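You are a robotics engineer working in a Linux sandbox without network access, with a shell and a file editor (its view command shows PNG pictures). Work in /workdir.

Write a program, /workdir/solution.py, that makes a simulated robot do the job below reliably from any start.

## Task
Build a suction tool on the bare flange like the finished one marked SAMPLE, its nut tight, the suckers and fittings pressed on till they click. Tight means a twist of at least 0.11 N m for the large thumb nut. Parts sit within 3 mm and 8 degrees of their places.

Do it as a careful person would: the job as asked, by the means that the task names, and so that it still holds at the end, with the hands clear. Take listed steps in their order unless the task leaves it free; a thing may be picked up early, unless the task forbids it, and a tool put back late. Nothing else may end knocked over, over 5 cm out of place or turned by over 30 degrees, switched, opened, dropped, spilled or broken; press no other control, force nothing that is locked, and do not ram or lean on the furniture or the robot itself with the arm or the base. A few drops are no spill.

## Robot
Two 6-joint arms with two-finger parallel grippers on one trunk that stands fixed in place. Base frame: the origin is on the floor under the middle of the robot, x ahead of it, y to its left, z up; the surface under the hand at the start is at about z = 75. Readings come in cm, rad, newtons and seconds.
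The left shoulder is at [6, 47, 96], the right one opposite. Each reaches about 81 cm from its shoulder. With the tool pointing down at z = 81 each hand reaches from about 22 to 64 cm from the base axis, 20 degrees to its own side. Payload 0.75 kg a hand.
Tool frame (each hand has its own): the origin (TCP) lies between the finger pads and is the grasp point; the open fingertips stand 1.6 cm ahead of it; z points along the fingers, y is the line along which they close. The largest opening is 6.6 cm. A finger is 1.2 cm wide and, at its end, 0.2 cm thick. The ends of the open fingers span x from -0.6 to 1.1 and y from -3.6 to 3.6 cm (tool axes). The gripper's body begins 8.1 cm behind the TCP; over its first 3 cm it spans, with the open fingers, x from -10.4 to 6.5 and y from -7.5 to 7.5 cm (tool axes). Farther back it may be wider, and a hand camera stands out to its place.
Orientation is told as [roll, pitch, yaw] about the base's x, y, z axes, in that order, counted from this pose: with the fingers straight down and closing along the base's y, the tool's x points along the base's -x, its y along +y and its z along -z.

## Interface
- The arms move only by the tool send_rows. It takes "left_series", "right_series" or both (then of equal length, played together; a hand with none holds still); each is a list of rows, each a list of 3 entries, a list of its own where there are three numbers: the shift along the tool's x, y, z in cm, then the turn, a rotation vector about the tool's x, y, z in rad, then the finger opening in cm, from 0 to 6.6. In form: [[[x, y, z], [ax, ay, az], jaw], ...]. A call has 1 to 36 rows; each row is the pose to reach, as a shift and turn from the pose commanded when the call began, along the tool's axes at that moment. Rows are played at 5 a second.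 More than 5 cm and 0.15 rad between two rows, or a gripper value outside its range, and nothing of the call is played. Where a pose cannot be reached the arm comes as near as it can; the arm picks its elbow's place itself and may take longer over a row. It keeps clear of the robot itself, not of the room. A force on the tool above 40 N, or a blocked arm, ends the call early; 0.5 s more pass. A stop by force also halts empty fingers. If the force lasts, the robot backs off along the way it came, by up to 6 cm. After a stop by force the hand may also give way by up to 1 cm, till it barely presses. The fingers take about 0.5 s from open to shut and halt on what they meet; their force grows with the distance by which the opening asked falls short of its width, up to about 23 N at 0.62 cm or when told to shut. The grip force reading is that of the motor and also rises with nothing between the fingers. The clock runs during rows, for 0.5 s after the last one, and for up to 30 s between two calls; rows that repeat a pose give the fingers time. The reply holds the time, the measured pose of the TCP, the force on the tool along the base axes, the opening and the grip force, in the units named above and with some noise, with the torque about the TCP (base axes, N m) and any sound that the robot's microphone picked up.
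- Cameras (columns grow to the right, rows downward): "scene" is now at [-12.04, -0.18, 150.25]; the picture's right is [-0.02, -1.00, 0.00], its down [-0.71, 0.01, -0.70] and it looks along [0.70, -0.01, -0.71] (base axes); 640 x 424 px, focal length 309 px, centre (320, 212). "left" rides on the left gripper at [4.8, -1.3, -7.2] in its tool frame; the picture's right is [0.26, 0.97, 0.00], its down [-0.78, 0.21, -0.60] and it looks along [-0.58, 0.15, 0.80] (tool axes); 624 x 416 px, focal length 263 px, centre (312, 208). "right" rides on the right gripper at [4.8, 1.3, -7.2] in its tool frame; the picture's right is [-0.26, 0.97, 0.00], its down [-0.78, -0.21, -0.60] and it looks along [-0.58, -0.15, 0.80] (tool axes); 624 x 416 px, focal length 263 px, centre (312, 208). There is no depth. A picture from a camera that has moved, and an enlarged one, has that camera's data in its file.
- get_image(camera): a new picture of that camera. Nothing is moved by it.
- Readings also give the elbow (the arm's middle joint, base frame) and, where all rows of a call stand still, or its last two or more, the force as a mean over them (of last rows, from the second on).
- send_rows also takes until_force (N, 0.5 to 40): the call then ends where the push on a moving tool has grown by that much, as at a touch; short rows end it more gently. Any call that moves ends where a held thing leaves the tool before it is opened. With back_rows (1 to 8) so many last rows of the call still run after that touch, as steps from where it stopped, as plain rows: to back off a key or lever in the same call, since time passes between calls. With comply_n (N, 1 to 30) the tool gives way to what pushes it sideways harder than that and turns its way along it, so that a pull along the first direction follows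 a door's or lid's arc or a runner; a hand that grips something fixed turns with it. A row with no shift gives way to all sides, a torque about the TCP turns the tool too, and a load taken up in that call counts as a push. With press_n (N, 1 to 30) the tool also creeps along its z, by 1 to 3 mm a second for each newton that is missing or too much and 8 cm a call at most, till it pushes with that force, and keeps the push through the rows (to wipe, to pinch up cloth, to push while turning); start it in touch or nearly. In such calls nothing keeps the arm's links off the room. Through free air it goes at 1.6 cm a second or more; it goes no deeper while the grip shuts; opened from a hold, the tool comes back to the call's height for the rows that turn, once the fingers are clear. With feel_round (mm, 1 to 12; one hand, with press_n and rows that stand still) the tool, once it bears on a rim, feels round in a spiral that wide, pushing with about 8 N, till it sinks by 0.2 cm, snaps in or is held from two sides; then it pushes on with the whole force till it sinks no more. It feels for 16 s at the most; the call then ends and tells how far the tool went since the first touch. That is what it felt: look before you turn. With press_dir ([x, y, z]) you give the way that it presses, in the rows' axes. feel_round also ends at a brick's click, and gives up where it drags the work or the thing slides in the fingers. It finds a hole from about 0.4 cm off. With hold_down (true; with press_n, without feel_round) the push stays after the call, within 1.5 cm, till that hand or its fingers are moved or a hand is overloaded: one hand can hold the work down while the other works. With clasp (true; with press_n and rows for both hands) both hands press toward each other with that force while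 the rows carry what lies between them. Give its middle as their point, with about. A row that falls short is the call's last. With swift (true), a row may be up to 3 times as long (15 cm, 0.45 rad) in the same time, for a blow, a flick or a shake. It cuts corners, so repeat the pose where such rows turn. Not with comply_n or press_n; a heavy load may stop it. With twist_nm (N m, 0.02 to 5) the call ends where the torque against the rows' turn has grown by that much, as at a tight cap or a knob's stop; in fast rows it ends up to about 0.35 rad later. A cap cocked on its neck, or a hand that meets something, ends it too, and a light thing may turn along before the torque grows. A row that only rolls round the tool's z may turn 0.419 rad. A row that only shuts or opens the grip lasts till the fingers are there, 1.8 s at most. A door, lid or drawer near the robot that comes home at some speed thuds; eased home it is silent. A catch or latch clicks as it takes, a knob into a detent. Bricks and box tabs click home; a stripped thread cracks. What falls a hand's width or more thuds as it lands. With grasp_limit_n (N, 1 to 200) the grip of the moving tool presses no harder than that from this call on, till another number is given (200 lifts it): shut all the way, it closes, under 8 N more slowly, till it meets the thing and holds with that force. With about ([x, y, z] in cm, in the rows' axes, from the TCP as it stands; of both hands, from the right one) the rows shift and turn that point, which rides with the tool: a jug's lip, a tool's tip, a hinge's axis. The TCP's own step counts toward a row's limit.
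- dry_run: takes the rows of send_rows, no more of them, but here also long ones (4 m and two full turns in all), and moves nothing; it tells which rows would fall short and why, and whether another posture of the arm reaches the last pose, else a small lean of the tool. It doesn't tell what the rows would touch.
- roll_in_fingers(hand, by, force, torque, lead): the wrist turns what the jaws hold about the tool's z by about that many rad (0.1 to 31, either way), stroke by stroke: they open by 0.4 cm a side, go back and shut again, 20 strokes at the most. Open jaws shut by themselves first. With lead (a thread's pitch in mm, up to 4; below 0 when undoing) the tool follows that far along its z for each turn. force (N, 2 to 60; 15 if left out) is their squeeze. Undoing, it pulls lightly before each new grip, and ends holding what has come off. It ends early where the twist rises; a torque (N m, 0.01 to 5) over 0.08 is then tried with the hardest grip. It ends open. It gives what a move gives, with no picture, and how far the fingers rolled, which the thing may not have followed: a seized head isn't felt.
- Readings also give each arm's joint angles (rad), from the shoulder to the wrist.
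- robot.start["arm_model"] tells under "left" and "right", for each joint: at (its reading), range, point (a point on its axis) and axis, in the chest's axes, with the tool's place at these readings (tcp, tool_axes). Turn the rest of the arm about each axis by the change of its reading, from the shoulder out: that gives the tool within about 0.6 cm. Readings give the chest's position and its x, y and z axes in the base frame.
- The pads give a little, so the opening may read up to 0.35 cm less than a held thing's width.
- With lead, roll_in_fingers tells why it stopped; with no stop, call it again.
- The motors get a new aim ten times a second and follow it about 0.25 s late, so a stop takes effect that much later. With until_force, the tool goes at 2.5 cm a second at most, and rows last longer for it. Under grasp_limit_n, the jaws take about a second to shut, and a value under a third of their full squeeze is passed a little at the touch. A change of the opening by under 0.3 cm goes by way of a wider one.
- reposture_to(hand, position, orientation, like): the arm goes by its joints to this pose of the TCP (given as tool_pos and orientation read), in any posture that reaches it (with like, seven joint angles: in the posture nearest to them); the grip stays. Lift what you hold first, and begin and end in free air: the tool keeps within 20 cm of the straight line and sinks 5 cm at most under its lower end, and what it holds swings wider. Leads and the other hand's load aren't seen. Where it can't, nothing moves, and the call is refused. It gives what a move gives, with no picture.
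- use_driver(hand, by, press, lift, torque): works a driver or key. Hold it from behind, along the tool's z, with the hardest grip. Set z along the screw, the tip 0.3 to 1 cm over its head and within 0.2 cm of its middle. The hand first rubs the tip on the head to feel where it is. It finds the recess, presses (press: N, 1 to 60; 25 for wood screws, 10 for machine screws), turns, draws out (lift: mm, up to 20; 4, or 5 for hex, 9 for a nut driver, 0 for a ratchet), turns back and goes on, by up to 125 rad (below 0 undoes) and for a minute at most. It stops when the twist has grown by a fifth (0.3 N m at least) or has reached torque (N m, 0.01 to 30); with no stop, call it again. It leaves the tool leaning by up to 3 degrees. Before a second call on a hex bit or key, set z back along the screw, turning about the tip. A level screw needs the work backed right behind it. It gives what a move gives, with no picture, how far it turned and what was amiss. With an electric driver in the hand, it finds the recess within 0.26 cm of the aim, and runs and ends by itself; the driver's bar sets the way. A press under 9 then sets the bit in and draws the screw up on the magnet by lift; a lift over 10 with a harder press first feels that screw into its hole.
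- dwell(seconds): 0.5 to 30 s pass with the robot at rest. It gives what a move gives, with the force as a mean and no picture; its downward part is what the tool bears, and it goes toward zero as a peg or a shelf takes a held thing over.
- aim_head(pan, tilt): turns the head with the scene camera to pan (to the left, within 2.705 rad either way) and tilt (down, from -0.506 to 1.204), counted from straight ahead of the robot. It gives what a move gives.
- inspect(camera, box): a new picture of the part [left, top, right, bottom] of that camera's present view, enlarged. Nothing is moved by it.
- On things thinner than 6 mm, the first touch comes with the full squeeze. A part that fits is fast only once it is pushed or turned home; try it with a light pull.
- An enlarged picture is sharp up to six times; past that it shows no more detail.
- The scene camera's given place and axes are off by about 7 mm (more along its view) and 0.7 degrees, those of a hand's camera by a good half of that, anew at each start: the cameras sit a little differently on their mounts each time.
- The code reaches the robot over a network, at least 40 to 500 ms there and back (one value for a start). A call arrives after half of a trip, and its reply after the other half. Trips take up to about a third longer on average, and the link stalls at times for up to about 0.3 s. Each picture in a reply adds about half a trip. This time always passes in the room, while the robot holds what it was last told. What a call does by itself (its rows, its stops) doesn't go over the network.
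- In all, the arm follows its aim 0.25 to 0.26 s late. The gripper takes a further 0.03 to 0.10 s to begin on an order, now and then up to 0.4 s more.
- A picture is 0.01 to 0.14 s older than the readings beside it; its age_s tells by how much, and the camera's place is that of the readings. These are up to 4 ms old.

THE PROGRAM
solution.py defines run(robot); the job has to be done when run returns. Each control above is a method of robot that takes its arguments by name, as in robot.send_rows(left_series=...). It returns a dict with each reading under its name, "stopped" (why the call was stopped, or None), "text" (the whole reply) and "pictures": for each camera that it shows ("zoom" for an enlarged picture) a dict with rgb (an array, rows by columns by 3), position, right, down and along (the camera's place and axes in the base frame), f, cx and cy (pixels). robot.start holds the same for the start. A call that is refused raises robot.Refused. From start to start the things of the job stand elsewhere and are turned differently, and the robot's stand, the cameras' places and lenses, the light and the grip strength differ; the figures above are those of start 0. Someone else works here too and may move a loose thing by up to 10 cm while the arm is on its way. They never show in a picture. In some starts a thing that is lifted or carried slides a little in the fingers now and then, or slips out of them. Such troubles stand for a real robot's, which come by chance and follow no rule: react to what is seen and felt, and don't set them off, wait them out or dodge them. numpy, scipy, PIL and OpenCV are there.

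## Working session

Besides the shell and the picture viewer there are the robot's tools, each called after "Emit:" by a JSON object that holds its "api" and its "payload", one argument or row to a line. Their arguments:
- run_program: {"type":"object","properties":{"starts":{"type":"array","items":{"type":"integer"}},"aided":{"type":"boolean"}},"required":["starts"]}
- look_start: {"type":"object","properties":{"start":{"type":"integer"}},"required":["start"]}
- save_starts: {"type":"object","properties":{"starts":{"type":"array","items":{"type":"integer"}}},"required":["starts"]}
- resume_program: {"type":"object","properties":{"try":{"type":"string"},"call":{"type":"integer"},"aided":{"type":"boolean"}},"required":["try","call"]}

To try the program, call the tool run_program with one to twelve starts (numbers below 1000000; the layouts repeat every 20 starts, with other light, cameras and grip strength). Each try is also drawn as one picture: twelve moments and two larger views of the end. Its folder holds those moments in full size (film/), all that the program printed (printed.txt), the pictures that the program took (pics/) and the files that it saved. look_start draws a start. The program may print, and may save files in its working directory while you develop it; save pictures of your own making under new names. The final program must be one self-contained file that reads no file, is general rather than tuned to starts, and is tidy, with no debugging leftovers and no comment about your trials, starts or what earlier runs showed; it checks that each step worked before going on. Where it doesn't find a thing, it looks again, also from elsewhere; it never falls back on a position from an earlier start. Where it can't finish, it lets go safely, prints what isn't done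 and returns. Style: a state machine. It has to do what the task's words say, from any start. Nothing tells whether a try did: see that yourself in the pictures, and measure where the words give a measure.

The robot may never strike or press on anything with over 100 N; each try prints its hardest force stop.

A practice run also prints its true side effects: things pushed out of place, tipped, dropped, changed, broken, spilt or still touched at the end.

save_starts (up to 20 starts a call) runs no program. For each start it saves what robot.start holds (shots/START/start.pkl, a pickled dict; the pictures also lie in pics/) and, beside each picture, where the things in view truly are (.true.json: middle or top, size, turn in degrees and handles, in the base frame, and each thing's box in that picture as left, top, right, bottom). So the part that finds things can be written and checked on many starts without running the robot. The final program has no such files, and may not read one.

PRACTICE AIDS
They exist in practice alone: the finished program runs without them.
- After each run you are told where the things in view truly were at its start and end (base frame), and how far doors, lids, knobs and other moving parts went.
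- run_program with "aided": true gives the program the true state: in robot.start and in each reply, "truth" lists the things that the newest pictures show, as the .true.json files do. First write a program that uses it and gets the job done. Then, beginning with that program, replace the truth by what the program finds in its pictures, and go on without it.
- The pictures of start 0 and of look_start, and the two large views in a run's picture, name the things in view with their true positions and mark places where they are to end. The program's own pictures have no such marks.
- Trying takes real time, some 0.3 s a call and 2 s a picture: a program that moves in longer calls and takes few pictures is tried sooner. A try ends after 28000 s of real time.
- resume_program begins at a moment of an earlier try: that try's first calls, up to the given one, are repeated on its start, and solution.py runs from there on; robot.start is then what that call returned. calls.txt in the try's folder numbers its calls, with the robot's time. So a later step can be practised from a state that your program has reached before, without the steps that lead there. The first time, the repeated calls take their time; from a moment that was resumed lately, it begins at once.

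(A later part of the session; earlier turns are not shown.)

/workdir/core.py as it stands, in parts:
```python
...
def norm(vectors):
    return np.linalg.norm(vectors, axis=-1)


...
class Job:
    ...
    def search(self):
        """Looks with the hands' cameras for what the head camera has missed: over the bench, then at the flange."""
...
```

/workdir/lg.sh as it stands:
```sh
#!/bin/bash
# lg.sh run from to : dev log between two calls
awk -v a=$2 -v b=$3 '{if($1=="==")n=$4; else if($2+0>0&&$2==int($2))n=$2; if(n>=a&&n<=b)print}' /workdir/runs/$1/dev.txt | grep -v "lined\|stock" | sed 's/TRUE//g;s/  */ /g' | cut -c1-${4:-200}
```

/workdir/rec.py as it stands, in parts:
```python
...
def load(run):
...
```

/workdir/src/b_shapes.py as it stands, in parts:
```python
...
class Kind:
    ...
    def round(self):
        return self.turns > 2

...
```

Emit:
{"api": "run_program", "payload": {
  "starts": [970011,970031,970009,970010,970002,970008,970003,970006],
  "aided": true
}}

```text
start 970011: the program ran to its end; ended at 267 s after 166 calls; force stops 0; side effects: none; picture: runs/047_start970011/film.png
truly, at the start (base frame, cm): bare tool flange middle [28.9, 4.8, 78.9], turned -173.0 degrees; red collar middle [27.0, -4.7, 76.2], turned -75.0 degrees; black cross arm middle [39.3, 20.1, 76.6], turned -136.0 degrees; white cross arm middle [24.7, -26.6, 76.1], turned -73.0 degrees; large thumb nut middle [32.3, -3.7, 75.7], turned 127.0 degrees; black hose fitting middle [32.9, -16.2, 76.2], turned -133.0 degrees; brass silencer middle [41.9, -31.1, 76.3], turned -115.0 degrees; blue sucker middle [23.2, 20.1, 76.1], turned -127.0 degrees; blue sucker middle [28.2, 14.1, 76.1], turned 122.0 degrees; blue sucker middle [41.4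, -5.0, 76.1], turned 65.0 degrees; blue sucker middle [22.4, -10.7, 76.1], turned -167.0 degrees; small wooden holder middle [39.5, -17.0, 75.5], turned -90.0 degrees; short test block middle [50.0, -25.0, 78.7], turned -93.0 degrees; middle test block middle [58.0, -23.5, 79.5], turned -88.0 degrees; power switch middle [59.2, -33.2, 79.8], turned to 20.0 degrees (shut 0.0, open 20.0); tall test block middle [66.0, -25.0, 80.5], turned -82.0 degrees
truly, at the end (base frame, cm): bare tool flange middle [28.6, 3.6, 78.9], turned -176.0 degrees; red collar middle [27.0, -4.7, 76.2], turned -75.0 degrees; black cross arm middle [39.3, 20.1, 76.6], turned -136.0 degrees; white cross arm middle [24.7, -26.6, 76.1], turned -73.0 degrees; large thumb nut middle [32.3, -3.7, 75.7], turned 127.0 degrees; black hose fitting middle [31.9, 6.9, 77.1], turned -102.0 degrees; brass silencer middle [24.8, 6.3, 77.1], turned 85.0 degrees; blue sucker middle [23.2, 20.1, 76.1], turned -127.0 degrees; blue sucker middle [28.2, 14.1, 76.1], turned 122.0 degrees; blue sucker middle [41.4, -5.0, 76.1], turned 65.0 degrees; blue sucker middle [22.4, -10.7, 76.1], turned -167.0 degrees; short test block middle [50.0, -25.0, 78.7], turned -93.0 degrees; usb stick middle [46.4, -56.7, 75.4], turned -20.0 degrees; speed dial middle [59.2, -45.3, 80.4], turned to 70.0 degrees (shut 0.0, open 70.0); probe button middle [59.1, -41.0, 79.8], slid to -0.0 (shut 0.0, open 0.3); small wooden holder middle [39.5, -17.0, 75.5], turned -90.0 degrees
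truly, parts that move: power switch turns from 0 (shut) to 20 (open) degrees: 20 at the start, 20 to 20 on the way, 20 at the end; speed dial turns from 0 (shut) to 70 (open) degrees: 70 at the start, 70 to 70 on the way, 70 at the end; down button slides from 0 (shut) to 3 (open) mm: -0 at the start, -0 to -0 on the way, -0 at the end; probe button slides from 0 (shut) to 3 (open) mm: -0 at the start, -0 to -0 on the way, -0 at the end; parts scale tare button slides from 0 (shut) to 2 (open) mm: -0 at the start, -0 to -0 on the way, -0 at the end

start 970031: the program ran to its end; ended at 245 s after 146 calls; force stops 0; side effects: none; picture: runs/047_start970031/film.png
truly, at the start (base frame, cm): bare tool flange middle [28.9, 4.8, 78.9], turned -173.0 degrees; red collar middle [27.0, -4.7, 76.2], turned -75.0 degrees; black cross arm middle [39.3, 20.1, 76.6], turned -136.0 degrees; white cross arm middle [24.7, -26.6, 76.1], turned -73.0 degrees; large thumb nut middle [32.3, -3.7, 75.7], turned 127.0 degrees; black hose fitting middle [32.9, -16.2, 76.2], turned -133.0 degrees; blue sucker middle [23.2, 20.0, 76.1], turned -127.0 degrees; blue sucker middle [28.2, 14.1, 76.1], turned 122.0 degrees; blue sucker middle [41.4, -5.0, 76.1], turned 65.0 degrees; blue sucker middle [22.4, -10.7, 76.1], turned -167.0 degrees; small wooden holder middle [39.5, -17.0, 75.5], turned -90.0 degrees; short test block middle [50.0, -25.0, 78.7], turned -93.0 degrees; middle test block middle [58.0, -23.5, 79.5], turned -88.0 degrees; power switch middle [59.2, -33.2, 79.8], turned to 20.0 degrees (shut 0.0, open 20.0); tall test block middle [66.0, -25.0, 80.5], turned -82.0 degrees; parts scale tare button middle [69.4, -5.5, 76.9], slid to -0.0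 (shut 0.0, open 0.2)
truly, at the end (base frame, cm): bare tool flange middle [28.6, 4.5, 78.9], turned -175.0 degrees; red collar middle [27.0, -4.7, 76.2], turned -75.0 degrees; black cross arm middle [39.3, 20.1, 76.6], turned -136.0 degrees; white cross arm middle [24.7, -26.6, 76.1], turned -73.0 degrees; large thumb nut middle [32.3, -3.7, 75.7], turned 127.0 degrees; black hose fitting middle [31.9, 7.8, 77.1], turned 159.0 degrees; brass silencer middle [24.7, 7.2, 77.1], turned 39.0 degrees; blue sucker middle [23.2, 20.0, 76.1], turned -127.0 degrees; blue sucker middle [28.2, 14.1, 76.1], turned 122.0 degrees; blue sucker middle [41.4, -5.0, 76.1], turned 65.0 degrees; blue sucker middle [22.4, -10.7, 76.1], turned -167.0 degrees; usb stick middle [46.4, -56.7, 75.4], turned -20.0 degrees; short test block middle [50.0, -25.0, 78.7], turned -93.0 degrees; speed dial middle [59.2, -45.3, 80.4], turned to 70.0 degrees (shut 0.0, open 70.0); probe button middle [59.1, -41.0, 79.8], slid to -0.0 (shut 0.0, open 0.3); small wooden holder middle [39.5, -17.0, 75.5], turned -90.0 degrees
truly, parts that move: power switch turns from 0 (shut) to 20 (open) degrees: 20 at the start, 20 to 20 on the way, 20 at the end; parts scale tare button slides from 0 (shut) to 2 (open) mm: -0 at the start, -0 to -0 on the way, -0 at the end; speed dial turns from 0 (shut) to 70 (open) degrees: 70 at the start, 70 to 70 on the way, 70 at the end; probe button slides from 0 (shut) to 3 (open) mm: -0 at the start, -0 to -0 on the way, -0 at the end; up button slides from 0 (shut) to 3 (open) mm: -0 at the start, -0 to -0 on the way, -0 at the end; down button slides from 0 (shut) to 3 (open) mm: -0 at the start, -0 to -0 on the way, -0 at the end

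start 970009: the program ran to its end; ended at 320 s after 213 calls; force stops 0; side effects: none; picture: runs/047_start970009/film.png
truly, at the start (base frame, cm): bare tool flange middle [35.1, 9.3, 78.9], turned -170.0 degrees; red collar middle [22.9, 6.9, 76.2], turned 55.0 degrees; black cross arm middle [48.8, 4.1, 76.6], turned -96.0 degrees; white cross arm middle [29.3, -14.1, 76.1], turned -63.0 degrees; large thumb nut middle [25.0, 16.0, 75.7], turned 144.0 degrees; black hose fitting middle [22.0, -2.6, 76.2], turned -3.0 degrees; brass silencer middle [26.9, -24.3, 76.3], turned -163.0 degrees; blue sucker middle [30.1, 31.2, 76.1], turned -21.0 degrees; blue sucker middle [39.3, 20.5, 76.1], turned -160.0 degrees; blue sucker middle [35.2, -0.5, 76.1], turned 90.0 degrees; blue sucker middle [33.7, 19.2, 76.1], turned 56.0 degrees; small wooden holder middle [39.5, -12.0, 75.5], turned -90.0 degrees; short test block middle [50.0, -20.0, 78.7], turned -93.0 degrees; middle test block middle [58.0, -18.5, 79.5], turned -88.0 degrees; lid middle [78.0, 32.0, 96.0], turned -90.0 degrees; power switch middle [59.2, -28.2, 79.8], turned to 20.0 degrees (shut 0.0, open 20.0)
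truly, at the end (base frame, cm): bare tool flange middle [33.4, 0.4, 78.9], turned -172.0 degrees; red collar middle [22.9, 6.9, 76.2], turned 55.0 degrees; black cross arm middle [48.8, 4.1, 76.6], turned -96.0 degrees; white cross arm middle [29.3, -14.1, 76.1], turned -63.0 degrees; large thumb nut middle [25.0, 16.0, 75.7], turned 144.0 degrees; black hose fitting middle [36.5, 3.8, 77.1], turned 64.0 degrees; brass silencer middle [29.4, 2.9, 77.1], turned -158.0 degrees; blue sucker middle [30.1, 31.2, 76.1], turned -21.0 degrees; blue sucker middle [39.3, 20.5, 76.1], turned -160.0 degrees; blue sucker middle [34.2, -10.1, 76.1], turned 69.0 degrees; blue sucker middle [33.7, 19.2, 76.1], turned 56.0 degrees; usb stick middle [46.4, -51.7, 75.4], turned -20.0 degrees; speed dial middle [59.2, -40.3, 80.4], turned to 70.0 degrees (shut 0.0, open 70.0); probe button middle [59.1, -36.0, 79.8], slid to -0.0 (shut 0.0, open 0.3); down button middle [58.7, -32.7, 79.8], slid to -0.0 (shut 0.0, open 0.3); short test block middle [50.0, -20.0, 78.7], turned -93.0 degrees
truly, parts that move: power switch turns from 0 (shut) to 20 (open) degrees: 20 at the start, 20 to 20 on the way, 20 at the end; speed dial turns from 0 (shut) to 70 (open) degrees: 70 at the start, 70 to 70 on the way, 70 at the end; probe button slides from 0 (shut) to 3 (open) mm: -0 at the start, -0 to -0 on the way, -0 at the end; down button slides from 0 (shut) to 3 (open) mm: -0 at the start, -0 to -0 on the way, -0 at the end; parts scale tare button slides from 0 (shut) to 2 (open) mm: -0 at the start, -0 to -0 on the way, -0 at the end

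start 970010: the program ran to its end; ended at 362 s after 184 calls; force stops 0; side effects: none; picture: runs/047_start970010/film.png
truly, at the start (base frame, cm): bare tool flange middle [46.1, 6.5, 78.9], turned -101.0 degrees; red collar middle [50.8, 17.3, 76.2], turned 151.0 degrees; black cross arm middle [37.1, 21.7, 76.6], turned -98.0 degrees; white cross arm middle [35.4, -10.3, 76.1], turned -105.0 degrees; large thumb nut middle [28.7, 7.7, 75.7], turned -17.0 degrees; black hose fitting middle [49.5, -2.8, 76.2], turned -44.0 degrees; brass silencer middle [44.9, -2.5, 76.3], turned 89.0 degrees; blue sucker middle [32.5, 33.7, 76.1], turned -163.0 degrees; blue sucker middle [36.9, 5.9, 76.1], turned -34.0 degrees; blue sucker middle [29.0, -13.8, 76.1], turned -171.0 degrees; blue sucker middle [38.6, -24.6, 76.1], turned -145.0 degrees; small wooden holder middle [49.5, -12.0, 75.5], turned -90.0 degrees; short test block middle [60.0, -20.0, 78.7], turned -93.0 degrees; middle test block middle [68.0, -18.5, 79.5], turned -88.0 degrees
truly, at the end (base frame, cm): bare tool flange middle [33.1, -3.6, 78.9], turned -77.0 degrees; red collar middle [50.8, 17.3, 76.2], turned 151.0 degrees; black cross arm middle [37.1, 21.7, 76.6], turned -98.0 degrees; white cross arm middle [38.3, -14.7, 76.1], turned -136.0 degrees; large thumb nut middle [28.7, 7.7, 75.7], turned -17.0 degrees; black hose fitting middle [29.4, -0.7, 77.1], turned -102.0 degrees; brass silencer middle [31.0, -7.7, 77.1], turned 121.0 degrees; blue sucker middle [32.5, 33.7, 76.1], turned -163.0 degrees; blue sucker middle [36.9, 5.9, 76.1], turned -34.0 degrees; blue sucker middle [29.0, -13.8, 76.1], turned -171.0 degrees; blue sucker middle [38.6, -24.6, 76.1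], turned -145.0 degrees; usb stick middle [56.4, -51.7, 75.4], turned -20.0 degrees
truly, parts that move: parts scale tare button slides from 0 (shut) to 2 (open) mm: -0 at the start, -0 to -0 on the way, -0 at the end

start 970002: the program ran to its end; ended at 538 s after 317 calls; force stops 1, the hardest at 40 N; side effects: none; picture: runs/047_start970002/film.png
truly, at the start (base frame, cm): bare tool flange middle [43.0, 8.6, 78.9], turned -88.0 degrees; red collar middle [29.9, 10.0, 76.2], turned -12.0 degrees; black cross arm middle [36.7, 26.5, 76.6], turned 178.0 degrees; white cross arm middle [34.4, -2.5, 76.1], turned -82.0 degrees; large thumb nut middle [28.5, -6.6, 75.7], turned 151.0 degrees; black hose fitting middle [44.5, -1.3, 76.2], turned 12.0 degrees; brass silencer middle [34.5, 11.7, 76.3], turned -170.0 degrees; blue sucker middle [24.7, 15.2, 76.1], turned -80.0 degrees; blue sucker middle [32.5, 16.1, 76.1], turned 3.0 degrees; blue sucker middle [37.1, -15.2, 76.1], turned -98.0 degrees; blue sucker middle [32.7, -23.5, 76.1], turned 67.0 degrees; small wooden holder middle [44.5, -12.0, 75.5], turned -90.0 degrees; short test block middle [55.0, -20.0, 78.7], turned -93.0 degrees; middle test block middle [63.0, -18.5, 79.5], turned -88.0 degrees
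truly, at the end (base frame, cm): bare tool flange middle [35.9, -0.5, 78.9], turned -95.0 degrees; red collar middle [29.9, 10.0, 76.2], turned -12.0 degrees; black cross arm middle [36.7, 26.5, 76.6], turned 178.0 degrees; white cross arm middle [39.7, -24.7, 76.1], turned -112.0 degrees; large thumb nut middle [28.5, -6.6, 75.7], turned 151.0 degrees; black hose fitting middle [33.2, 3.3, 77.1], turned 87.0 degrees; brass silencer middle [32.7, -3.8, 77.1], turned -151.0 degrees; blue sucker middle [24.7, 15.2, 76.1], turned -80.0 degrees; blue sucker middle [32.5, 16.1, 76.1], turned 3.0 degrees; blue sucker middle [37.1, -15.2, 76.1], turned -98.0 degrees; blue sucker middle [32.7, -23.5, 76.1], turned 67.0 degrees; usb stick middle [51.4, -51.7, 75.4], turned -20.0 degrees; speed dial middle [64.2, -40.3, 80.4], turned to 70.0 degrees (shut 0.0, open 70.0); probe button middle [64.1, -36.0, 79.8], slid to -0.0 (shut 0.0, open 0.3); short test block middle [55.0, -20.0, 78.7], turned -93.0 degrees; down button middle [63.7, -32.7, 79.8], slid to -0.0 (shut 0.0, open 0.3)
truly, parts that move: speed dial turns from 0 (shut) to 70 (open) degrees: 70 at the start, 70 to 70 on the way, 70 at the end; probe button slides from 0 (shut) to 3 (open) mm: -0 at the start, -0 to -0 on the way, -0 at the end; down button slides from 0 (shut) to 3 (open) mm: -0 at the start, -0 to -0 on the way, -0 at the end; parts scale tare button slides from 0 (shut) to 2 (open) mm: -0 at the start, -0 to -0 on the way, -0 at the end; power switch turns from 0 (shut) to 20 (open) degrees: 20 at the start, 20 to 20 on the way, 20 at the end

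start 970008: the program ran to its end; ended at 423 s after 226 calls; force stops 0; side effects: none; picture: runs/047_start970008/film.png
truly, at the start (base frame, cm): bare tool flange middle [44.5, 0.3, 78.9], turned -92.0 degrees; red collar middle [49.2, 9.2, 76.2], turned -90.0 degrees; black cross arm middle [34.1, 21.2, 76.6], turned 7.0 degrees; white cross arm middle [34.9, -11.9, 76.1], turned 91.0 degrees; large thumb nut middle [42.2, -27.6, 75.7], turned 8.0 degrees; black hose fitting middle [41.4, 9.3, 76.2], turned -1.0 degrees; brass silencer middle [51.6, -5.6, 76.3], turned -177.0 degrees; blue sucker middle [52.4, 17.4, 76.1], turned 79.0 degrees; blue sucker middle [35.1, 2.5, 76.1], turned -169.0 degrees; blue sucker middle [33.5, 10.7, 76.1], turned -21.0 degrees; blue sucker middle [35.9, -24.9, 76.1], turned -78.0 degrees; small wooden holder middle [49.5, -22.0, 75.5], turned -90.0 degrees; short test block middle [60.0, -30.0, 78.7], turned -93.0 degrees; middle test block middle [68.0, -28.5, 79.5], turned -88.0 degrees; power switch middle [69.2, -38.2, 79.8], turned to 20.0 degrees (shut 0.0, open 20.0); down button middle [68.8, -42.7, 79.8], slid to -0.0 (shut 0.0, open 0.3)
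truly, at the end (base frame, cm): bare tool flange middle [34.9, 0.3, 78.9], turned -92.0 degrees; red collar middle [49.2, 9.2, 76.2], turned -90.0 degrees; black cross arm middle [34.1, 21.2, 76.6], turned 7.0 degrees; white cross arm middle [37.4, -13.7, 76.1], turned 44.0 degrees; large thumb nut middle [42.2, -27.6, 75.7], turned 8.0 degrees; black hose fitting middle [32.0, 4.0, 77.1], turned -5.0 degrees; brass silencer middle [31.8, -3.2, 77.1], turned 169.0 degrees; blue sucker middle [52.4, 17.4, 76.1], turned 79.0 degrees; blue sucker middle [30.6, -11.1, 76.1], turned -170.0 degrees; blue sucker middle [33.5, 10.7, 76.1], turned -21.0 degrees; blue sucker middle [35.9, -24.9, 76.1], turned -78.0 degrees; small wooden holder middle [49.5, -22.0, 75.5], turned -90.0 degrees; short test block middle [60.0, -30.0, 78.7], turned -93.0 degrees; usb stick middle [56.4, -61.7, 75.4], turned -20.0 degrees
truly, parts that move: power switch turns from 0 (shut) to 20 (open) degrees: 20 at the start, 20 to 20 on the way, 20 at the end; down button slides from 0 (shut) to 3 (open) mm: -0 at the start, -0 to -0 on the way, -0 at the end; parts scale tare button slides from 0 (shut) to 2 (open) mm: -0 at the start, -0 to -0 on the way, -0 at the end

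start 970003: the program ran to its end; ended at 421 s after 237 calls; force stops 0; side effects: none; picture: runs/047_start970003/film.png
truly, at the start (base frame, cm): bare tool flange middle [45.9, -9.7, 78.9], turned 109.0 degrees; red collar middle [27.9, -5.0, 76.2], turned 95.0 degrees; black cross arm middle [43.4, 20.6, 76.6], turned -77.0 degrees; white cross arm middle [29.6, -13.6, 76.1], turned 3.0 degrees; large thumb nut middle [37.2, 1.3, 75.7], turned -102.0 degrees; black hose fitting middle [31.6, -18.3, 76.2], turned 100.0 degrees; brass silencer middle [34.1, -37.3, 76.3], turned -145.0 degrees; blue sucker middle [36.8, 17.7, 76.1], turned 138.0 degrees; blue sucker middle [36.1, 11.6, 76.1], turned -90.0 degrees; blue sucker middle [45.7, 8.0, 76.1], turned 99.0 degrees; blue sucker middle [31.5, -27.6, 76.1], turned -175.0 degrees; small wooden holder middle [44.5, -22.0, 75.5], turned -90.0 degrees; short test block middle [55.0, -30.0, 78.7], turned -93.0 degrees; middle test block middle [63.0, -28.5, 79.5], turned -88.0 degrees; power switch middle [64.2, -38.2, 79.8], turned to 20.0 degrees (shut 0.0, open 20.0); down button middle [63.7, -42.7, 79.8], slid to -0.0 (shut 0.0, open 0.3)
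truly, at the end (base frame, cm): bare tool flange middle [35.7, 0.4, 78.9], turned 108.0 degrees; red collar middle [27.9, -5.0, 76.2], turned 95.0 degrees; black cross arm middle [43.4, 20.6, 76.6], turned -77.0 degrees; white cross arm middle [29.6, -13.6, 76.1], turned 3.0 degrees; large thumb nut middle [28.9, 11.3, 75.7], turned -103.0 degrees; black hose fitting middle [39.6, -2.0, 77.1], turned 59.0 degrees; brass silencer middle [37.4, 4.8, 77.1], turned -121.0 degrees; blue sucker middle [36.8, 17.7, 76.1], turned 138.0 degrees; blue sucker middle [36.1, 11.6, 76.1], turned -90.0 degrees; blue sucker middle [45.7, 8.0, 76.1], turned 99.0 degrees; blue sucker middle [31.5, -27.6, 76.1], turned -175.0 degrees; small wooden holder middle [44.5, -22.0, 75.5], turned -90.0 degrees; short test block middle [55.0, -30.0, 78.7], turned -93.0 degrees; usb stick middle [51.4, -61.7, 75.4], turned -20.0 degrees; down button middle [63.7, -42.7, 79.8], slid to -0.0 (shut 0.0, open 0.3); power switch middle [64.2, -38.2, 79.8], turned to 20.0 degrees (shut 0.0, open 20.0)
truly, parts that move: power switch turns from 0 (shut) to 20 (open) degrees: 20 at the start, 20 to 20 on the way, 20 at the end; down button slides from 0 (shut) to 3 (open) mm: -0 at the start, -0 to -0 on the way, -0 at the end; probe button slides from 0 (shut) to 3 (open) mm: -0 at the start, -0 to -0 on the way, -0 at the end; parts scale tare button slides from 0 (shut) to 2 (open) mm: -0 at the start, -0 to -0 on the way, -0 at the end; speed dial turns from 0 (shut) to 70 (open) degrees: 70 at the start, 70 to 70 on the way, 70 at the end

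start 970006: the program ran to its end; ended at 303 s after 156 calls; force stops 0; side effects: none; picture: runs/047_start970006/film.png
truly, at the start (base frame, cm): bare tool flange middle [28.6, 2.7, 78.9], turned 7.0 degrees; red collar middle [44.9, 17.5, 76.2], turned -3.0 degrees; black cross arm middle [34.8, 25.9, 76.6], turned 91.0 degrees; white cross arm middle [33.3, -18.2, 76.1], turned 107.0 degrees; large thumb nut middle [37.1, -6.2, 75.7], turned 130.0 degrees; black hose fitting middle [31.6, -6.7, 76.2], turned -137.0 degrees; brass silencer middle [43.1, -22.4, 76.3], turned -169.0 degrees; blue sucker middle [42.2, 26.2, 76.1], turned 33.0 degrees; blue sucker middle [25.6, 17.1, 76.1], turned 77.0 degrees; blue sucker middle [45.7, 2.9, 76.1], turned -61.0 degrees; blue sucker middle [40.6, 5.8, 76.1], turned 105.0 degrees; small wooden holder middle [44.5, -12.0, 75.5], turned -90.0 degrees; short test block middle [55.0, -20.0, 78.7], turned -93.0 degrees; middle test block middle [63.0, -18.5, 79.5], turned -88.0 degrees; power switch middle [64.2, -28.2, 79.8], turned to 20.0 degrees (shut 0.0, open 20.0); down button middle [63.8, -32.7, 79.8], slid to -0.0 (shut 0.0, open 0.3)
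truly, at the end (base frame, cm): bare tool flange middle [28.9, 2.8, 78.9], turned 7.0 degrees; red collar middle [44.9, 17.5, 76.2], turned -3.0 degrees; black cross arm middle [34.8, 25.9, 76.6], turned 91.0 degrees; white cross arm middle [33.3, -18.2, 76.1], turned 107.0 degrees; large thumb nut middle [37.1, -6.2, 75.7], turned 130.0 degrees; black hose fitting middle [25.7, -0.6, 77.1], turned -27.0 degrees; brass silencer middle [32.8, 0.2, 77.1], turned 2.0 degrees; blue sucker middle [42.2, 26.2, 76.1], turned 33.0 degrees; blue sucker middle [25.6, 17.1, 76.1], turned 77.0 degrees; blue sucker middle [45.7, 2.9, 76.1], turned -61.0 degrees; blue sucker middle [40.6, 5.8, 76.1], turned 105.0 degrees; usb stick middle [51.4, -51.7, 75.4], turned -20.0 degrees; speed dial middle [64.2, -40.3, 80.4], turned to 70.0 degrees (shut 0.0, open 70.0); short test block middle [55.0, -20.0, 78.7], turned -93.0 degrees; small wooden holder middle [44.5, -12.0, 75.5], turned -90.0 degrees
truly, parts that move: power switch turns from 0 (shut) to 20 (open) degrees: 20 at the start, 20 to 20 on the way, 20 at the end; down button slides from 0 (shut) to 3 (open) mm: -0 at the start, -0 to -0 on the way, -0 at the end; speed dial turns from 0 (shut) to 70 (open) degrees: 70 at the start, 70 to 70 on the way, 70 at the end; probe button slides from 0 (shut) to 3 (open) mm: -0 at the start, -0 to -0 on the way, -0 at the end; parts scale tare button slides from 0 (shut) to 2 (open) mm: -0 at the start, -0 to -0 on the way, -0 at the end
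```

```bash
cd /workdir; cp sol_046.py solution.py; for r in runs/047_*; do echo $r; grep -h "PRINT\|== SEAT" $r/dev.txt | grep -v MUTED | cut -c1-110; done
```

```text
runs/047_start970002
PRINT 37 PICK: the white cross arm is not where it was seen 0.86/168 0.87/168
PRINT 51 examined PLAN [30.61 -1.59] t0 [0.79 0.79 0.79] TRUE whi [31.4, -2.3] z75.0 tilt0 yaw-82.0
PRINT 86 TOPPLE hose fitting
PRINT 115 examined PLAN [49.99  1.96] t90 [0.71 0.7  0.68] TRUE hos [50.7, 1.3] z74.8 tilt90 yaw-169.0
== SEAT call 127 t 227.3 real 198 left hose fitting cost 4.1 lean 45 head 57 [50.15  0.92 77.49] -> [31.75  4.
PRINT 159 TOPPLE silencer
PRINT 192 examined PLAN [36.39 15.06] t90 [0.67 0.65 0.65] TRUE sil [37.2, 14.4] z74.7 tilt95 yaw179.0
== SEAT call 201 t 351.9 real 300 left silencer cost 19.2 lean 49 head -75 [36.06 13.77 77.36] -> [31.55 -2.82
PRINT 219 SEAT: the silencer cannot be made out in the fingers 0.04/88 0.25/78 0.24/78
PRINT 233 PUT_DOWN: stopped in row 12 (left hand): the force on the tool passed its limit at 40 N (the reading
PRINT 245 PUT_DOWN: a pose lies out of reach 
PRINT 266 examined PLAN [33.91 10.1 ] t90  TRUE sil [34.6, 9.5] z74.7 tilt95 yaw-3.0
PRINT 287 examined PLAN [40.42  9.6 ] t90 [0.6  0.58 0.57] TRUE sil [41.1, 8.9] z74.7 tilt95 yaw-60.0
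== SEAT call 298 t 506.6 real 433 left silencer cost 6.2 lean 47 head 102 [39.57  8.5  77.13] -> [31.9  -3.54 
PRINT 317 Not done: red collar on the post, black cross arm on the post, white cross arm on the post, thumb nu
runs/047_start970003
PRINT 71 TOPPLE hose fitting
PRINT 102 examined PLAN [ 40.45 -18.29] t90 [0.67 0.66 0.66] TRUE hos [39.7, -17.0] z74.6 tilt90 yaw-137.0
== SEAT call 112 t 206.3 real 180 right hose fitting cost 4.3 lean 45 head -139 [ 39.7  -16.99  77.42] -> [40.
PRINT 135 TOPPLE silencer
PRINT 165 examined SURVEY [ 31.47 -42.68] t90 [0.08 0.08 0.07] TRUE sil [31.7, -35.1] z74.6 tilt95 yaw176.0
PRINT 178 examined PLAN [ 32.55 -36.43] t90 [0.61 0.61 0.59] TRUE sil [31.7, -35.1] z74.6 tilt95 yaw176.0
PRINT 198 examined PLAN [ 43.43 -10.22] t90 [0.6  0.57 0.56] TRUE sil [42.7, -9.1] z74.6 tilt95 yaw-150.0
== SEAT call 207 t 371.3 real 328 right silencer cost 7.5 lean 49 head -56 [42.82 -9.07 77.17] -> [38.14  3.48
PRINT 237 Not done: red collar on the post, black cross arm on the post, white cross arm on the post, thumb nu
runs/047_start970006
PRINT 35 TOPPLE hose fitting
PRINT 64 examined PLAN [ 40.37 -10.34] t90 [0.7  0.69 0.69] TRUE hos [39.4, -10.8] z74.8 tilt90 yaw-112.0
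== SEAT call 75 t 151.4 real 139 left hose fitting cost 5.7 lean 44 head 120 [ 41.27 -10.98  77.03] -> [26.11 
PRINT 98 TOPPLE silencer
PRINT 128 examined PLAN [ 40.55 -16.29] t90 [0.62 0.61 0.6 ] TRUE sil [39.4, -16.6] z74.6 tilt95 yaw-134.0
== SEAT call 137 t 267.8 real 242 right silencer cost 4.5 lean 49 head 83 [ 39.79 -15.13  77.55] -> [33.29  0.
PRINT 156 Not done: red collar on the post, black cross arm on the post, white cross arm on the post, thumb nu
runs/047_start970008
PRINT 89 TOPPLE hose fitting
PRINT 121 examined PLAN [44.54 12.75] t90 [0.61 0.6  0.6 ] TRUE hos [45.2, 11.9] z74.8 tilt90 yaw-76.0
== SEAT call 132 t 246.5 real 210 left hose fitting cost 4.2 lean 46 head -47 [45.54 13.03 77.21] -> [31.28  4
PRINT 151 TOPPLE silencer
PRINT 183 examined PLAN [50.92 -0.07] t90 [0.59 0.57 0.57] TRUE sil [51.7, -1.0] z74.6 tilt95 yaw20.0
== SEAT call 211 t 400.0 real 331 right silencer cost -0.3 lean 0 head -2 [47.39 -8.55 76.03] -> [31.25 -2.37 
PRINT 226 Not done: red collar on the post, black cross arm on the post, white cross arm on the post, thumb nu
runs/047_start970009
PRINT 64 PUT_DOWN: stopped in row 1 (left hand): the held thing left the tool; the commanded pose is now the m
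== SEAT call 88 t 142.6 real 123 left hose fitting cost -0.1 lean 9 head -55 [22.52 -2.74 76.64] -> [37.26  3.
PRINT 101 TOPPLE silencer
PRINT 131 examined PLAN [ 36.38 -23.53] t90 [0.66 0.66 0.64] TRUE sil [36.0, -23.4] z74.6 tilt95 yaw-116.0
== SEAT call 141 t 231.0 real 200 right silencer cost 7.3 lean 48 head -97 [ 37.45 -24.54  77.7 ] -> [30.13  2
== SEAT call 184 t 293.9 real 252 left silencer cost -0.5 lean 1 head 24 [29.99  2.65 75.67] -> [29.99  2.65 7
PRINT 209 pull test True
PRINT 213 Not done: red collar on the post, black cross arm on the post, white cross arm on the post, thumb nu
runs/047_start970010
PRINT 70 TOPPLE hose fitting
PRINT 99 examined PLAN [46.46  4.12] t90 [0.7  0.69 0.69] TRUE hos [45.4, 2.6] z74.6 tilt90 yaw161.0
== SEAT call 109 t 221.1 real 186 left hose fitting cost 6.5 lean 44 head 104 [45.87  2.97 77.36] -> [30.31  0
PRINT 125 TOPPLE silencer
PRINT 155 examined PLAN [50.14 -0.99] t90 [0.58 0.56 0.56] TRUE sil [49.0, -2.4] z74.7 tilt95 yaw83.0
== SEAT call 164 t 329.7 real 279 right silencer cost 4.7 lean 48 head -106 [51.24 -0.53 77.2 ] -> [31.86 -6.3
PRINT 184 Not done: red collar on the post, black cross arm on the post, white cross arm on the post, thumb nu
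runs/047_start970011
PRINT 35 TOPPLE hose fitting
PRINT 66 examined PLAN [ 32.15 -24.94] t90 [0.68 0.67 0.66] TRUE hos [32.7, -24.2] z74.6 tilt90 yaw136.0
== SEAT call 75 t 124.8 real 116 right hose fitting cost 6.4 lean 45 head 63 [ 31.21 -25.97  77.44] -> [31.27 
PRINT 96 TOPPLE silencer
PRINT 126 examined PLAN [ 35.91 -32.05] t90 [0.62 0.61 0.6 ] TRUE sil [36.5, -31.3] z74.6 tilt95 yaw177.0
== SEAT call 136 t 218.5 real 205 right silencer cost 13.9 lean 49 head -108 [ 35.73 -30.95  77.57] -> [24.23 
PRINT 166 Not done: red collar on the post, black cross arm on the post, white cross arm on the post, thumb nu
runs/047_start970031
PRINT 35 TOPPLE hose fitting
PRINT 64 examined PLAN [ 31.62 -21.08] t90 [0.68 0.67 0.67] TRUE hos [30.4, -21.7] z74.6 tilt90 yaw33.0
== SEAT call 74 t 127.2 real 115 right hose fitting cost 6.2 lean 45 head -116 [ 30.86 -19.86  77.6 ] -> [32.9
PRINT 87 TOPPLE silencer
PRINT 117 examined PLAN [ 37.4  -31.95] t90 [0.62 0.6  0.6 ] TRUE sil [36.2, -32.7] z74.9 tilt95 yaw41.0
== SEAT call 127 t 215.4 real 199 right silencer cost 6.3 lean 48 head -107 [ 38.31 -33.02  77.53] -> [25.82  
PRINT 146 Not done: red collar on the post, black cross arm on the post, white cross arm on the post, thumb nu
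```

```bash
cd /workdir && ./lg.sh 047_start970002 192 268 230; W=310 C=5 python pic.py 047_start970002 $(seq 200 250 | tr '\n' ' ') 2>&1 | tail -2; cat pic.py
```

```text
PRINT 192 examined PLAN [36.39 15.06] t90 [0.67 0.65 0.65] sil [37.2, 14.4] z74.7 tilt95 yaw179.0
== PICK call 192 t 334.1 real 289 left silencer cost 10.1 lean 45 head 112 [35.94 13.84 75.61] -> [31.55 -2.82 75.73] silencer in VENT
 sight 194 silenc 0.56/93 [35.85 13.86 75.6 ] [ 21.3 53.19 -111.89] sil [37.2, 14.4] z74.7 tilt95 yaw179.0
 sight 196 silenc 0.57/93 [35.82 13.85 75.57] [ 21.45 53.13 -112.08] sil [37.2, 14.4] z74.7 tilt95 yaw179.0
 held 0.77/74 [0.22 0.02 1.4 ] [-43.5 0.8] w1.40 Fz -5.8
== SEAT call 201 t 351.9 real 300 left silencer cost 19.2 lean 49 head -75 [36.06 13.77 77.36] -> [31.55 -2.82 75.73] silencer in VENT
 seat 204 held 0.88/74 [0.22 0.02 1.38] [-43.2 0.8] w1.40 | fl 0.85/86 err [-0.12 -0.33 6.19] [-0.3 0.3 -1.6] Fz 2.3 sil [32.3, -3.0] z82.0 tilt1 yaw-123.0 fla [35.2, 0.2] z75.0 tilt0 yaw-88.0
 seat 207 held -0.00/74 0.41/82 0.38/79 [-0.65 0.11 -0.04] [-41.6 0.3] w1.40 | fl 0.78/278 err [-0.3 0.06 2.83] [-2.8 -0.5 -0.1] Fz 4.6 sil [32.3, -3.4] z77.0 tilt1 yaw-122.0 fla [35.2, 0.2] z75.0 tilt0 yaw-88.0
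 seat 213 held 0.38/82 0.37/85 0.47/85 [-2.17 0.38 -2.15] [-42.8 2.5] w1.40 | fl 0.75/244 err [-0.28 0.23 4.94] [0.9 0.9 1.5] Fz -0.3 sil [32.1, -4.2] z76.5 tilt5 yaw-122.0 fla [35.4, -0.2] z75.0 tilt0 yaw-90.0
PRINT 219 SEAT: the silencer cannot be made out in the fingers 0.04/88 0.25/78 0.24/78
== RECOVER call 219 t 379.9 real 324 
== SURVEY call 220 t 382.2 real 326 
== PUT_DOWN call 229 t 389.8 real 337 left silencer cost 30.3 lean 48 head -78 [36.89 24.47 83.18] -> [40.44 9.31 75. ] 
 !! 233 {'stopped': 'stopped in row 12 (left hand): the force on the tool passed its limit at 40 N (the readings are from after the stop); the commanded pose is now the measured one'}
PRINT 233 PUT_DOWN: stopped in row 12 (left hand): the force on the tool passed its limit at 40 N (the readings are from after the stop); the commanded pose is now the measured one 
== RECOVER call 233 t 403.0 real 346 
== SURVEY call 234 t 404.8 real 348 
== PUT_DOWN call 243 t 411.5 real 358 left silencer cost 30.6 lean 50 head -94 [36.51 24.58 83.5 ] -> [40.44 9.31 75. ] 
PRINT 245 PUT_DOWN: a pose lies out of reach 
== RECOVER call 245 t 420.7 real 364 
== SURVEY call 246 t 422.9 real 365 
== PUT_DOWN call 255 t 430.8 real 376 left silencer cost 33.9 lean 35 head 120 [37.21 24.32 80.55] -> [34.02 10.14 75.72] 
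 release 259 [-0.05 0.04 -0.03] [-0.4 -0.2 -0. ] Fz 11.8
== EXAMINE call 262 t 446.2 real 387 
PRINT 266 examined PLAN [33.91 10.1 ] t90 sil [34.6, 9.5] z74.7 tilt95 yaw-3.0
== PICK call 266 t 454.6 real 395 left silencer cost 17.4 lean 7 head -18 [34.39 8.89 75.64] -> [39.79 8.18 75.72] 
 sight 268 silenc 0.54/93 [34.34 8.83 75.63] [-19.76 53.78 110.35] sil [34.6, 9.5] z74.7 tilt95 yaw-3.0
"""pic.py run call call ... [run call ...] -> v/a.png"""
import rec,sys,cv2,numpy as np
ims=[]; W=int(__import__('os').environ.get('W',468)); C=int(__import__('os').environ.get('C',3))
for a in sys.argv[1:]:
    if not a.isdigit(): L=rec.load('runs/'+a); continue
    for c,p in L[int(a)][2]['pictures'].items():
        im=cv2.resize(cv2.imread(p['file']),(W,W*2//3),interpolation=cv2.INTER_AREA); cv2.putText(im,a,(5,20),0,.6,(0,0,255),2); ims.append(im)
while len(ims)%C: ims.append(0*ims[0])
cv2.imwrite('v/a.png',np.vstack([np.hstack(ims[i:i+C]) for i in range(0,len(ims),C)]))
```

```bash
cd /workdir && W=310 C=5 python pic.py 047_start970002 201 203 204 206 207 212 213 219 231 257; python - <<'E'
import rec
L=rec.load('runs/047_start970002')
for i in list(range(202,221))+list(range(230,235)):
    r=L[i][2]
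    t=[x for x in r.get('truth',[]) if 'silencer' in x['name']]
    print(i,L[i][0],r.get('left_tool_pos'),r.get('left_force'),r.get('left_gripper_width'),r.get('heard'),[(x['centre'],x['tilt']) for x in t] if L[i][0]=='inspect' else r.get('left_joint angles'))
E
```

```text
202 send_rows [33.71, -1.98, 86.14] [-2.8, 3.2, 2.3] 1.4 None [0.766, 0.888, 0.0, 1.107, 0.97, 1.346, -1.899]
203 inspect None None None None [([32.3, -3.0, 83.3], 1)]
204 inspect None None None None [([32.3, -3.0, 83.3], 1)]
205 send_rows [33.83, -2.44, 81.21] [-1.2, 1.8, 4.6] 1.4 None [0.771, 0.974, 0.0, 1.114, 1.002, 1.264, -1.962]
206 inspect None None None None [([32.3, -3.4, 78.4], 1)]
207 inspect None None None None [([32.3, -3.4, 78.4], 1)]
208 send_rows [33.79, -2.59, 81.35] [-1.2, 2.0, 3.2] 1.4 None [0.771, 0.976, 0.0, 1.114, 1.016, 1.265, -1.967]
209 send_rows [33.63, -2.72, 81.56] [-2.0, 1.3, 2.0] 1.4 None [0.771, 0.976, 0.0, 1.114, 1.03, 1.272, -1.965]
210 send_rows [33.83, -3.26, 80.76] [-6.8, 10.8, 16.1] 1.41 None [0.771, 1.009, 0.0, 1.089, 1.063, 1.265, -1.998]
211 send_rows [33.49, -3.25, 80.72] [7.3, -9.1, -0.3] 1.4 None [0.794, 0.979, 0.0, 1.101, 0.979, 1.229, -1.941]
212 inspect None None None None [([32.1, -4.2, 77.9], 5)]
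213 inspect None None None None [([32.1, -4.2, 77.9], 5)]
214 send_rows [33.3, -3.09, 80.74] [4.8, -5.4, -0.9] 1.4 None [0.794, 0.979, 0.0, 1.103, 0.977, 1.241, -1.96]
215 send_rows [33.16, -3.12, 80.88] [3.9, -3.0, -1.2] 1.4 None [0.794, 0.979, 0.0, 1.105, 0.984, 1.246, -1.972]
216 send_rows [33.03, -3.29, 81.03] [4.7, -4.6, -1.4] 1.4 None [0.794, 0.977, 0.0, 1.108, 1.004, 1.246, -1.984]
217 send_rows [33.45, -4.42, 79.8] [-9.6, 13.2, 28.7] 1.41 None [0.792, 1.045, 0.0, 1.049, 1.063, 1.246, -2.04]
218 send_rows [33.44, -4.46, 79.8] [4.0, -3.0, 18.7] 1.41 None [0.796, 1.033, 0.0, 1.066, 1.065, 1.225, -2.035]
219 inspect None None None None [([31.8, -5.4, 77.9], 5)]
220 send_rows [33.16, -4.09, 80.28] [8.5, -8.5, -4.9] 1.41 None [0.796, 1.014, 0.0, 1.082, 1.045, 1.236, -2.012]
230 send_rows [42.13, 8.55, 78.18] [-10.4, 8.5, 20.9] 1.41 None [0.503, 0.922, 0.0, 1.36, 1.073, 1.182, -2.206]
231 inspect None None None None [([40.6, 7.7, 76.3], 12)]
232 send_rows [42.4, 8.43, 78.2] [-3.5, 4.3, 27.2] 1.41 None [0.496, 0.93, 0.0, 1.365, 1.121, 1.183, -2.267]
233 send_rows [42.63, 8.24, 78.24] [-0.3, -0.1, 0.5] 1.41 None [0.492, 0.942, 0.0, 1.351, 1.136, 1.192, -2.276]
234 send_rows [42.49, 8.32, 79.99] [7.8, -4.6, -4.5] 1.41 None [0.492, 0.899, 0.0, 1.37, 1.122, 1.206, -2.244]
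```

View /workdir/v/a.png

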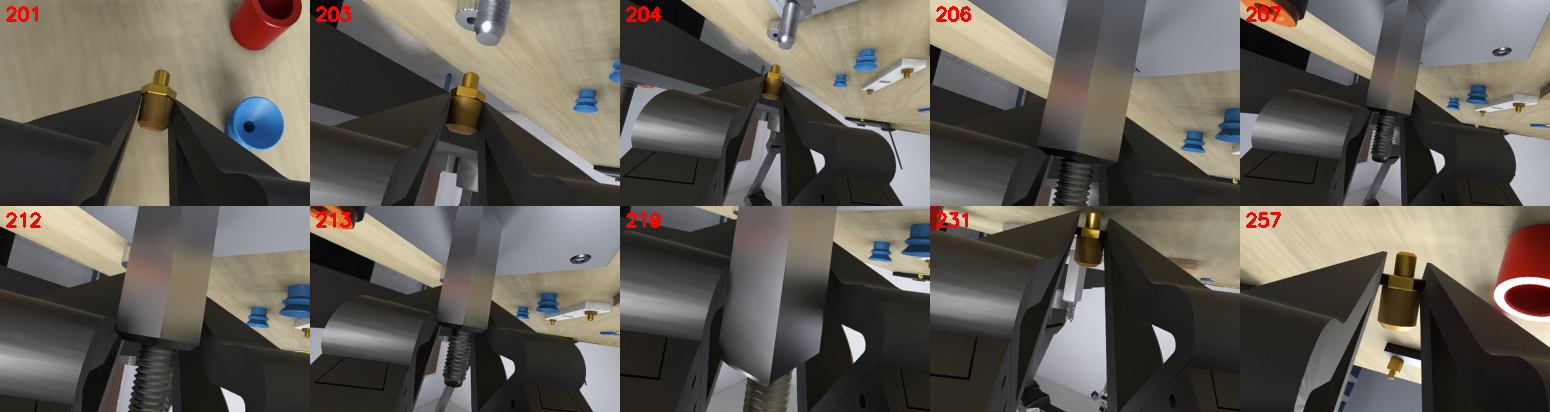

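```bash
cd /workdir && python - <<'E'
import glob,re,numpy as np
out=[];n=0
for f in sorted(glob.glob('runs/0[34]*/dev.txt')):
    prev=None
    for l in open(f):
        if l.startswith('== PICK'): prev=None; name=' '.join(l.split()[9:11])
        m=re.search(r'held ((?:-?[\d.]+/\d+ )+)\[([^\]]*)\]',l)
        if m:
            p=np.array(m.group(2).split(),float); n+=1
            if prev is not None:
                d=np.linalg.norm(p-prev)
                if d>0.7: out.append((round(d,2),f[5:-8],name,m.group(1)[-26:],p.tolist()))
            prev=p
print(n,len(out))
for o in sorted(out)[-32:]: print(*o)
E
sed -n '/^class Picture/,$p' src/c_vision.py | sed -n '1,175p' | grep -n "" | sed -n '25,175p' | cut -d: -f2-
```

```text
4854 5
0.78 033_start69 black cross .57/240 0.60/244 0.61/242  [0.19, 0.03, 1.99]
1.02 045_start90 red collar 0.42/149 0.78/139  [0.24, 0.05, 1.9]
1.06 043_start113 red collar 0.32/148 0.65/161  [0.55, 0.02, -0.11]
1.67 047_start970002 silencer cost -0.00/74 0.41/82 0.38/79  [-0.65, 0.11, -0.04]
2.61 047_start970002 silencer cost 0.38/82 0.37/85 0.47/85  [-2.17, 0.38, -2.15]

    def project(self, points):
        local = (np.asarray(points) - self.eye) @ self.frame[:3, :3]
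        return self.centre + self.focal * local[..., :2] / np.maximum(local[..., 2:], 0.01)

    def at_height(self, pixels, z):
        """Where the rays through these pixels meet the level z."""
        flat = (np.asarray(pixels, float) - self.centre) / self.focal
        rays = np.concatenate([flat, np.ones_like(flat[..., :1])], -1) @ self.frame[:3, :3].T
        return self.eye + rays * (z - self.eye[2]) / np.minimum(rays[..., 2:], -1e-3)

    def shows(self, pixels, border=3):
        return ((pixels > border) & (pixels < self.size - 1 - border)).all(-1)

    def blocked(self, points):
        hidden = np.zeros(len(points), bool)
        for shape, frame in self.blockers:
            back = inv(frame)
            hidden |= shape.hides(apply(back, self.eye), apply(back, points), 0.08)
        return hidden

    @cached_property
    def tones(self):
        """Brightness and two colour differences, on a scale that evens out the light."""
        root = np.sqrt(cv2.GaussianBlur(self.rgb.astype(np.float32), (0, 0), 0.9) + 8)
        return cv2.transform(root, np.float32([[0.4, 0.4, 0.4], [1, -1, 0], [0.5, 0.5, -1]]))

    @cached_property
    def gradient(self):
        """The direction and the strength of the change of colour at each pixel."""
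        smooth = cv2.GaussianBlur(self.tones, (0, 0), 0.8)
        dx, dy = cv2.Sobel(smooth, -1, 1, 0) / 8, cv2.Sobel(smooth, -1, 0, 1) / 8
        xx, xy, yy = (np.einsum("ijk,ijk->ij", one, other) for one, other in ((dx, dx), (dx, dy), (dy, dy)))
        return 0.5 * np.arctan2(2 * xy, xx - yy), np.sqrt(xx + yy)

    @cached_property
    def edge_distances(self):
        """For each direction, every pixel's distance from the nearest edge that faces that way."""
        angle, strength = self.gradient
        strength = strength * (100 / max(0.045, 2.2 * np.median(strength)))
        edges = cv2.Canny(np.int16(strength * np.cos(angle)), np.int16(strength * np.sin(angle)),
                          100, 200, L2gradient=True) > 0
        maps = np.full((self.DIRECTIONS, self.size[1] + 2, self.size[0] + 2), 999, np.float32)
        for index in range(self.DIRECTIONS):
            facing = np.cos(2 * (angle - index * np.pi / self.DIRECTIONS)) > 0.75
            maps[index, 1:-1, 1:-1] = cv2.distanceTransform(np.uint8(~(edges & facing)), cv2.DIST_L2, 3).clip(max=999)
        return maps

    @cached_property
    def brassy(self):
        """The pixels on and beside things that are much yellower than the bench."""
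        yellow = self.tones[..., 2] / self.tones[..., 0]
        return cv2.dilate(yellow, np.ones((7, 7))) > np.median(yellow) + 0.1

    def shows_pins(self, shape, frame):
        """For each point in view on a cross arm's pins, whether there is brass to be seen."""
        points = self.visible_edges(shape, frame)[0]
        columns, rows = np.int32(self.project(apply(frame, points[points[:, 2] > 1.1 * ARM_THICKNESS]))).T
        return self.brassy[rows, columns]

    def edge_distance(self, pixels, normals):
        direction = np.rint(np.arctan2(normals[..., 1], normals[..., 0]) * self.DIRECTIONS / np.pi)
        at = np.clip(np.rint(pixels) + 1, 0, self.size + 1).astype(int)
        return self.edge_distances[direction.astype(int) % self.DIRECTIONS, at[..., 1], at[..., 0]]

    def trace(self, points, tangents):
        """The pixels of edge points and the edges' normals there."""
        pixels = self.project(points)
        along = unit(self.project(points + 0.01 * tangents) - pixels)
        return pixels, along[..., ::-1] * [1, -1]

    def visible_edges(self, shape, frame):
        """The edge points and tangents in view, in the shape's own frame."""
        eye = apply(inv(frame), self.eye)
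        points, tangents = shape.edges(eye)
        placed = apply(frame, points)
        seen = self.shows(self.project(placed)) & ~shape.hides(eye, points) & ~self.blocked(placed)
        return points[seen], tangents[seen]

    def edge_offsets(self, pixels, normals, reach):
        """How far along each normal the likeliest edge lies, and how much it can be trusted."""
        offsets = np.arange(-reach - 1.5, reach + 1.6, 0.5)
        across = pixels[:, None] + offsets[:, None] * normals[:, None]
        along = (normals[:, ::-1] * [1, -1])[:, None]
        profile = sum(cv2.remap(self.tones, np.float32(across + side * along), None, cv2.INTER_LINEAR,
                                borderMode=cv2.BORDER_REPLICATE) for side in range(-2, 3)) / 5
        slope = norm(profile[:, 2:] - profile[:, :-2])
        before, here, after, offsets = slope[:, :-2], slope[:, 1:-1], slope[:, 2:], offsets[2:-2]
        trust = np.where((here >= before) & (here > after), np.clip((here - 0.06) / 0.25, 0, 1), 0)
        best = np.arange(len(pixels)), (trust * np.exp(-(offsets / reach) ** 2 * 1.4)).argmax(1)
        fine = (before - after)[best] / (4 * (before - 2 * here + after)[best] - 1e-9)
        return offsets[best[1]] + fine.clip(-0.5, 0.5), trust[best]


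@dataclass
class Fit:
    frame: np.ndarray
    matched: float  # how many of the shape's edge points lie on edges of the pictures
    seen: int       # how many are in view

    @property
    def share(self):
        return self.matched / max(self.seen, 30)


def moved(frame, pivot, six):
    return pivot @ motion(six) @ inv(pivot) @ frame


def rough_fits(picture, shape, frame, pivot, spread, count):
    """A few distinct offsets from the frame at which the shape's edges lie near the picture's."""
    points, tangents = picture.visible_edges(shape, frame)
    if len(points) < 12:
        return []
    chance = np.random.default_rng(0)
    chosen = chance.permutation(len(points))[:110]
    local = inv(pivot) @ frame
    points, tangents = apply(local, points[chosen]), tangents[chosen] @ local[:3, :3].T

    def traced(offsets):
        turns = (pivot[:3, :3] @ Rotation.from_rotvec(offsets[:, 3:]).as_matrix()).transpose(0, 2, 1)
        return picture.trace(points @ turns + apply(pivot, offsets[:, :3])[:, None], tangents @ turns)

    pixels = traced(np.vstack([np.zeros(6), np.diag(spread) * 0.01]))[0]
    rates = (pixels[1:] - pixels[0]).reshape(6, -1) / 0.01
    metric = rates @ rates.T / len(points)
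    blur = max(2.5, 0.3 * np.sqrt(np.linalg.eigvalsh(metric)[-1]))
    trials = np.vstack([np.zeros(6), chance.normal(size=(1200, 6)) * 1.2])
    while True:
        nearness = 1 / (1 + (picture.edge_distance(*traced(trials * spread)) / blur) ** 2)
        ranked = trials[np.argsort(0.003 * (trials ** 2).sum(1) - nearness.mean(1))]
        leaders = []
        while len(ranked) and len(leaders) < 10:
            leaders.append(ranked[0])
            apart = ranked - ranked[0]
            ranked = ranked[((apart @ metric) * apart).sum(1) > (1.2 * blur) ** 2]
        if blur <= 2.5:
            return [leader * spread for leader in leaders[:count]]
        scatter = np.linalg.cholesky(np.linalg.inv(metric / (0.7 * blur) ** 2 + 2 * np.eye(6)))
        parents = np.array(leaders)[(chance.random(500) ** 2 * len(leaders)).astype(int)]
        trials = np.vstack([leaders, parents + chance.normal(size=(500, 6)) @ scatter.T])
        blur *= 0.65


def fine_fit(pictures, shape, frame, pivot, spread, six):
    """Draws the shape onto the nearest edges, starting at the offset six."""
    for index, reach in enumerate((7, 5, 4, 3, 2, 2)):
        current = moved(frame, pivot, six)
        if index % 3 == 0:
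            samples = [(picture, *picture.visible_edges(shape, current)) for picture in pictures]
            samples = [sample for sample in samples if len(sample[1])]
```

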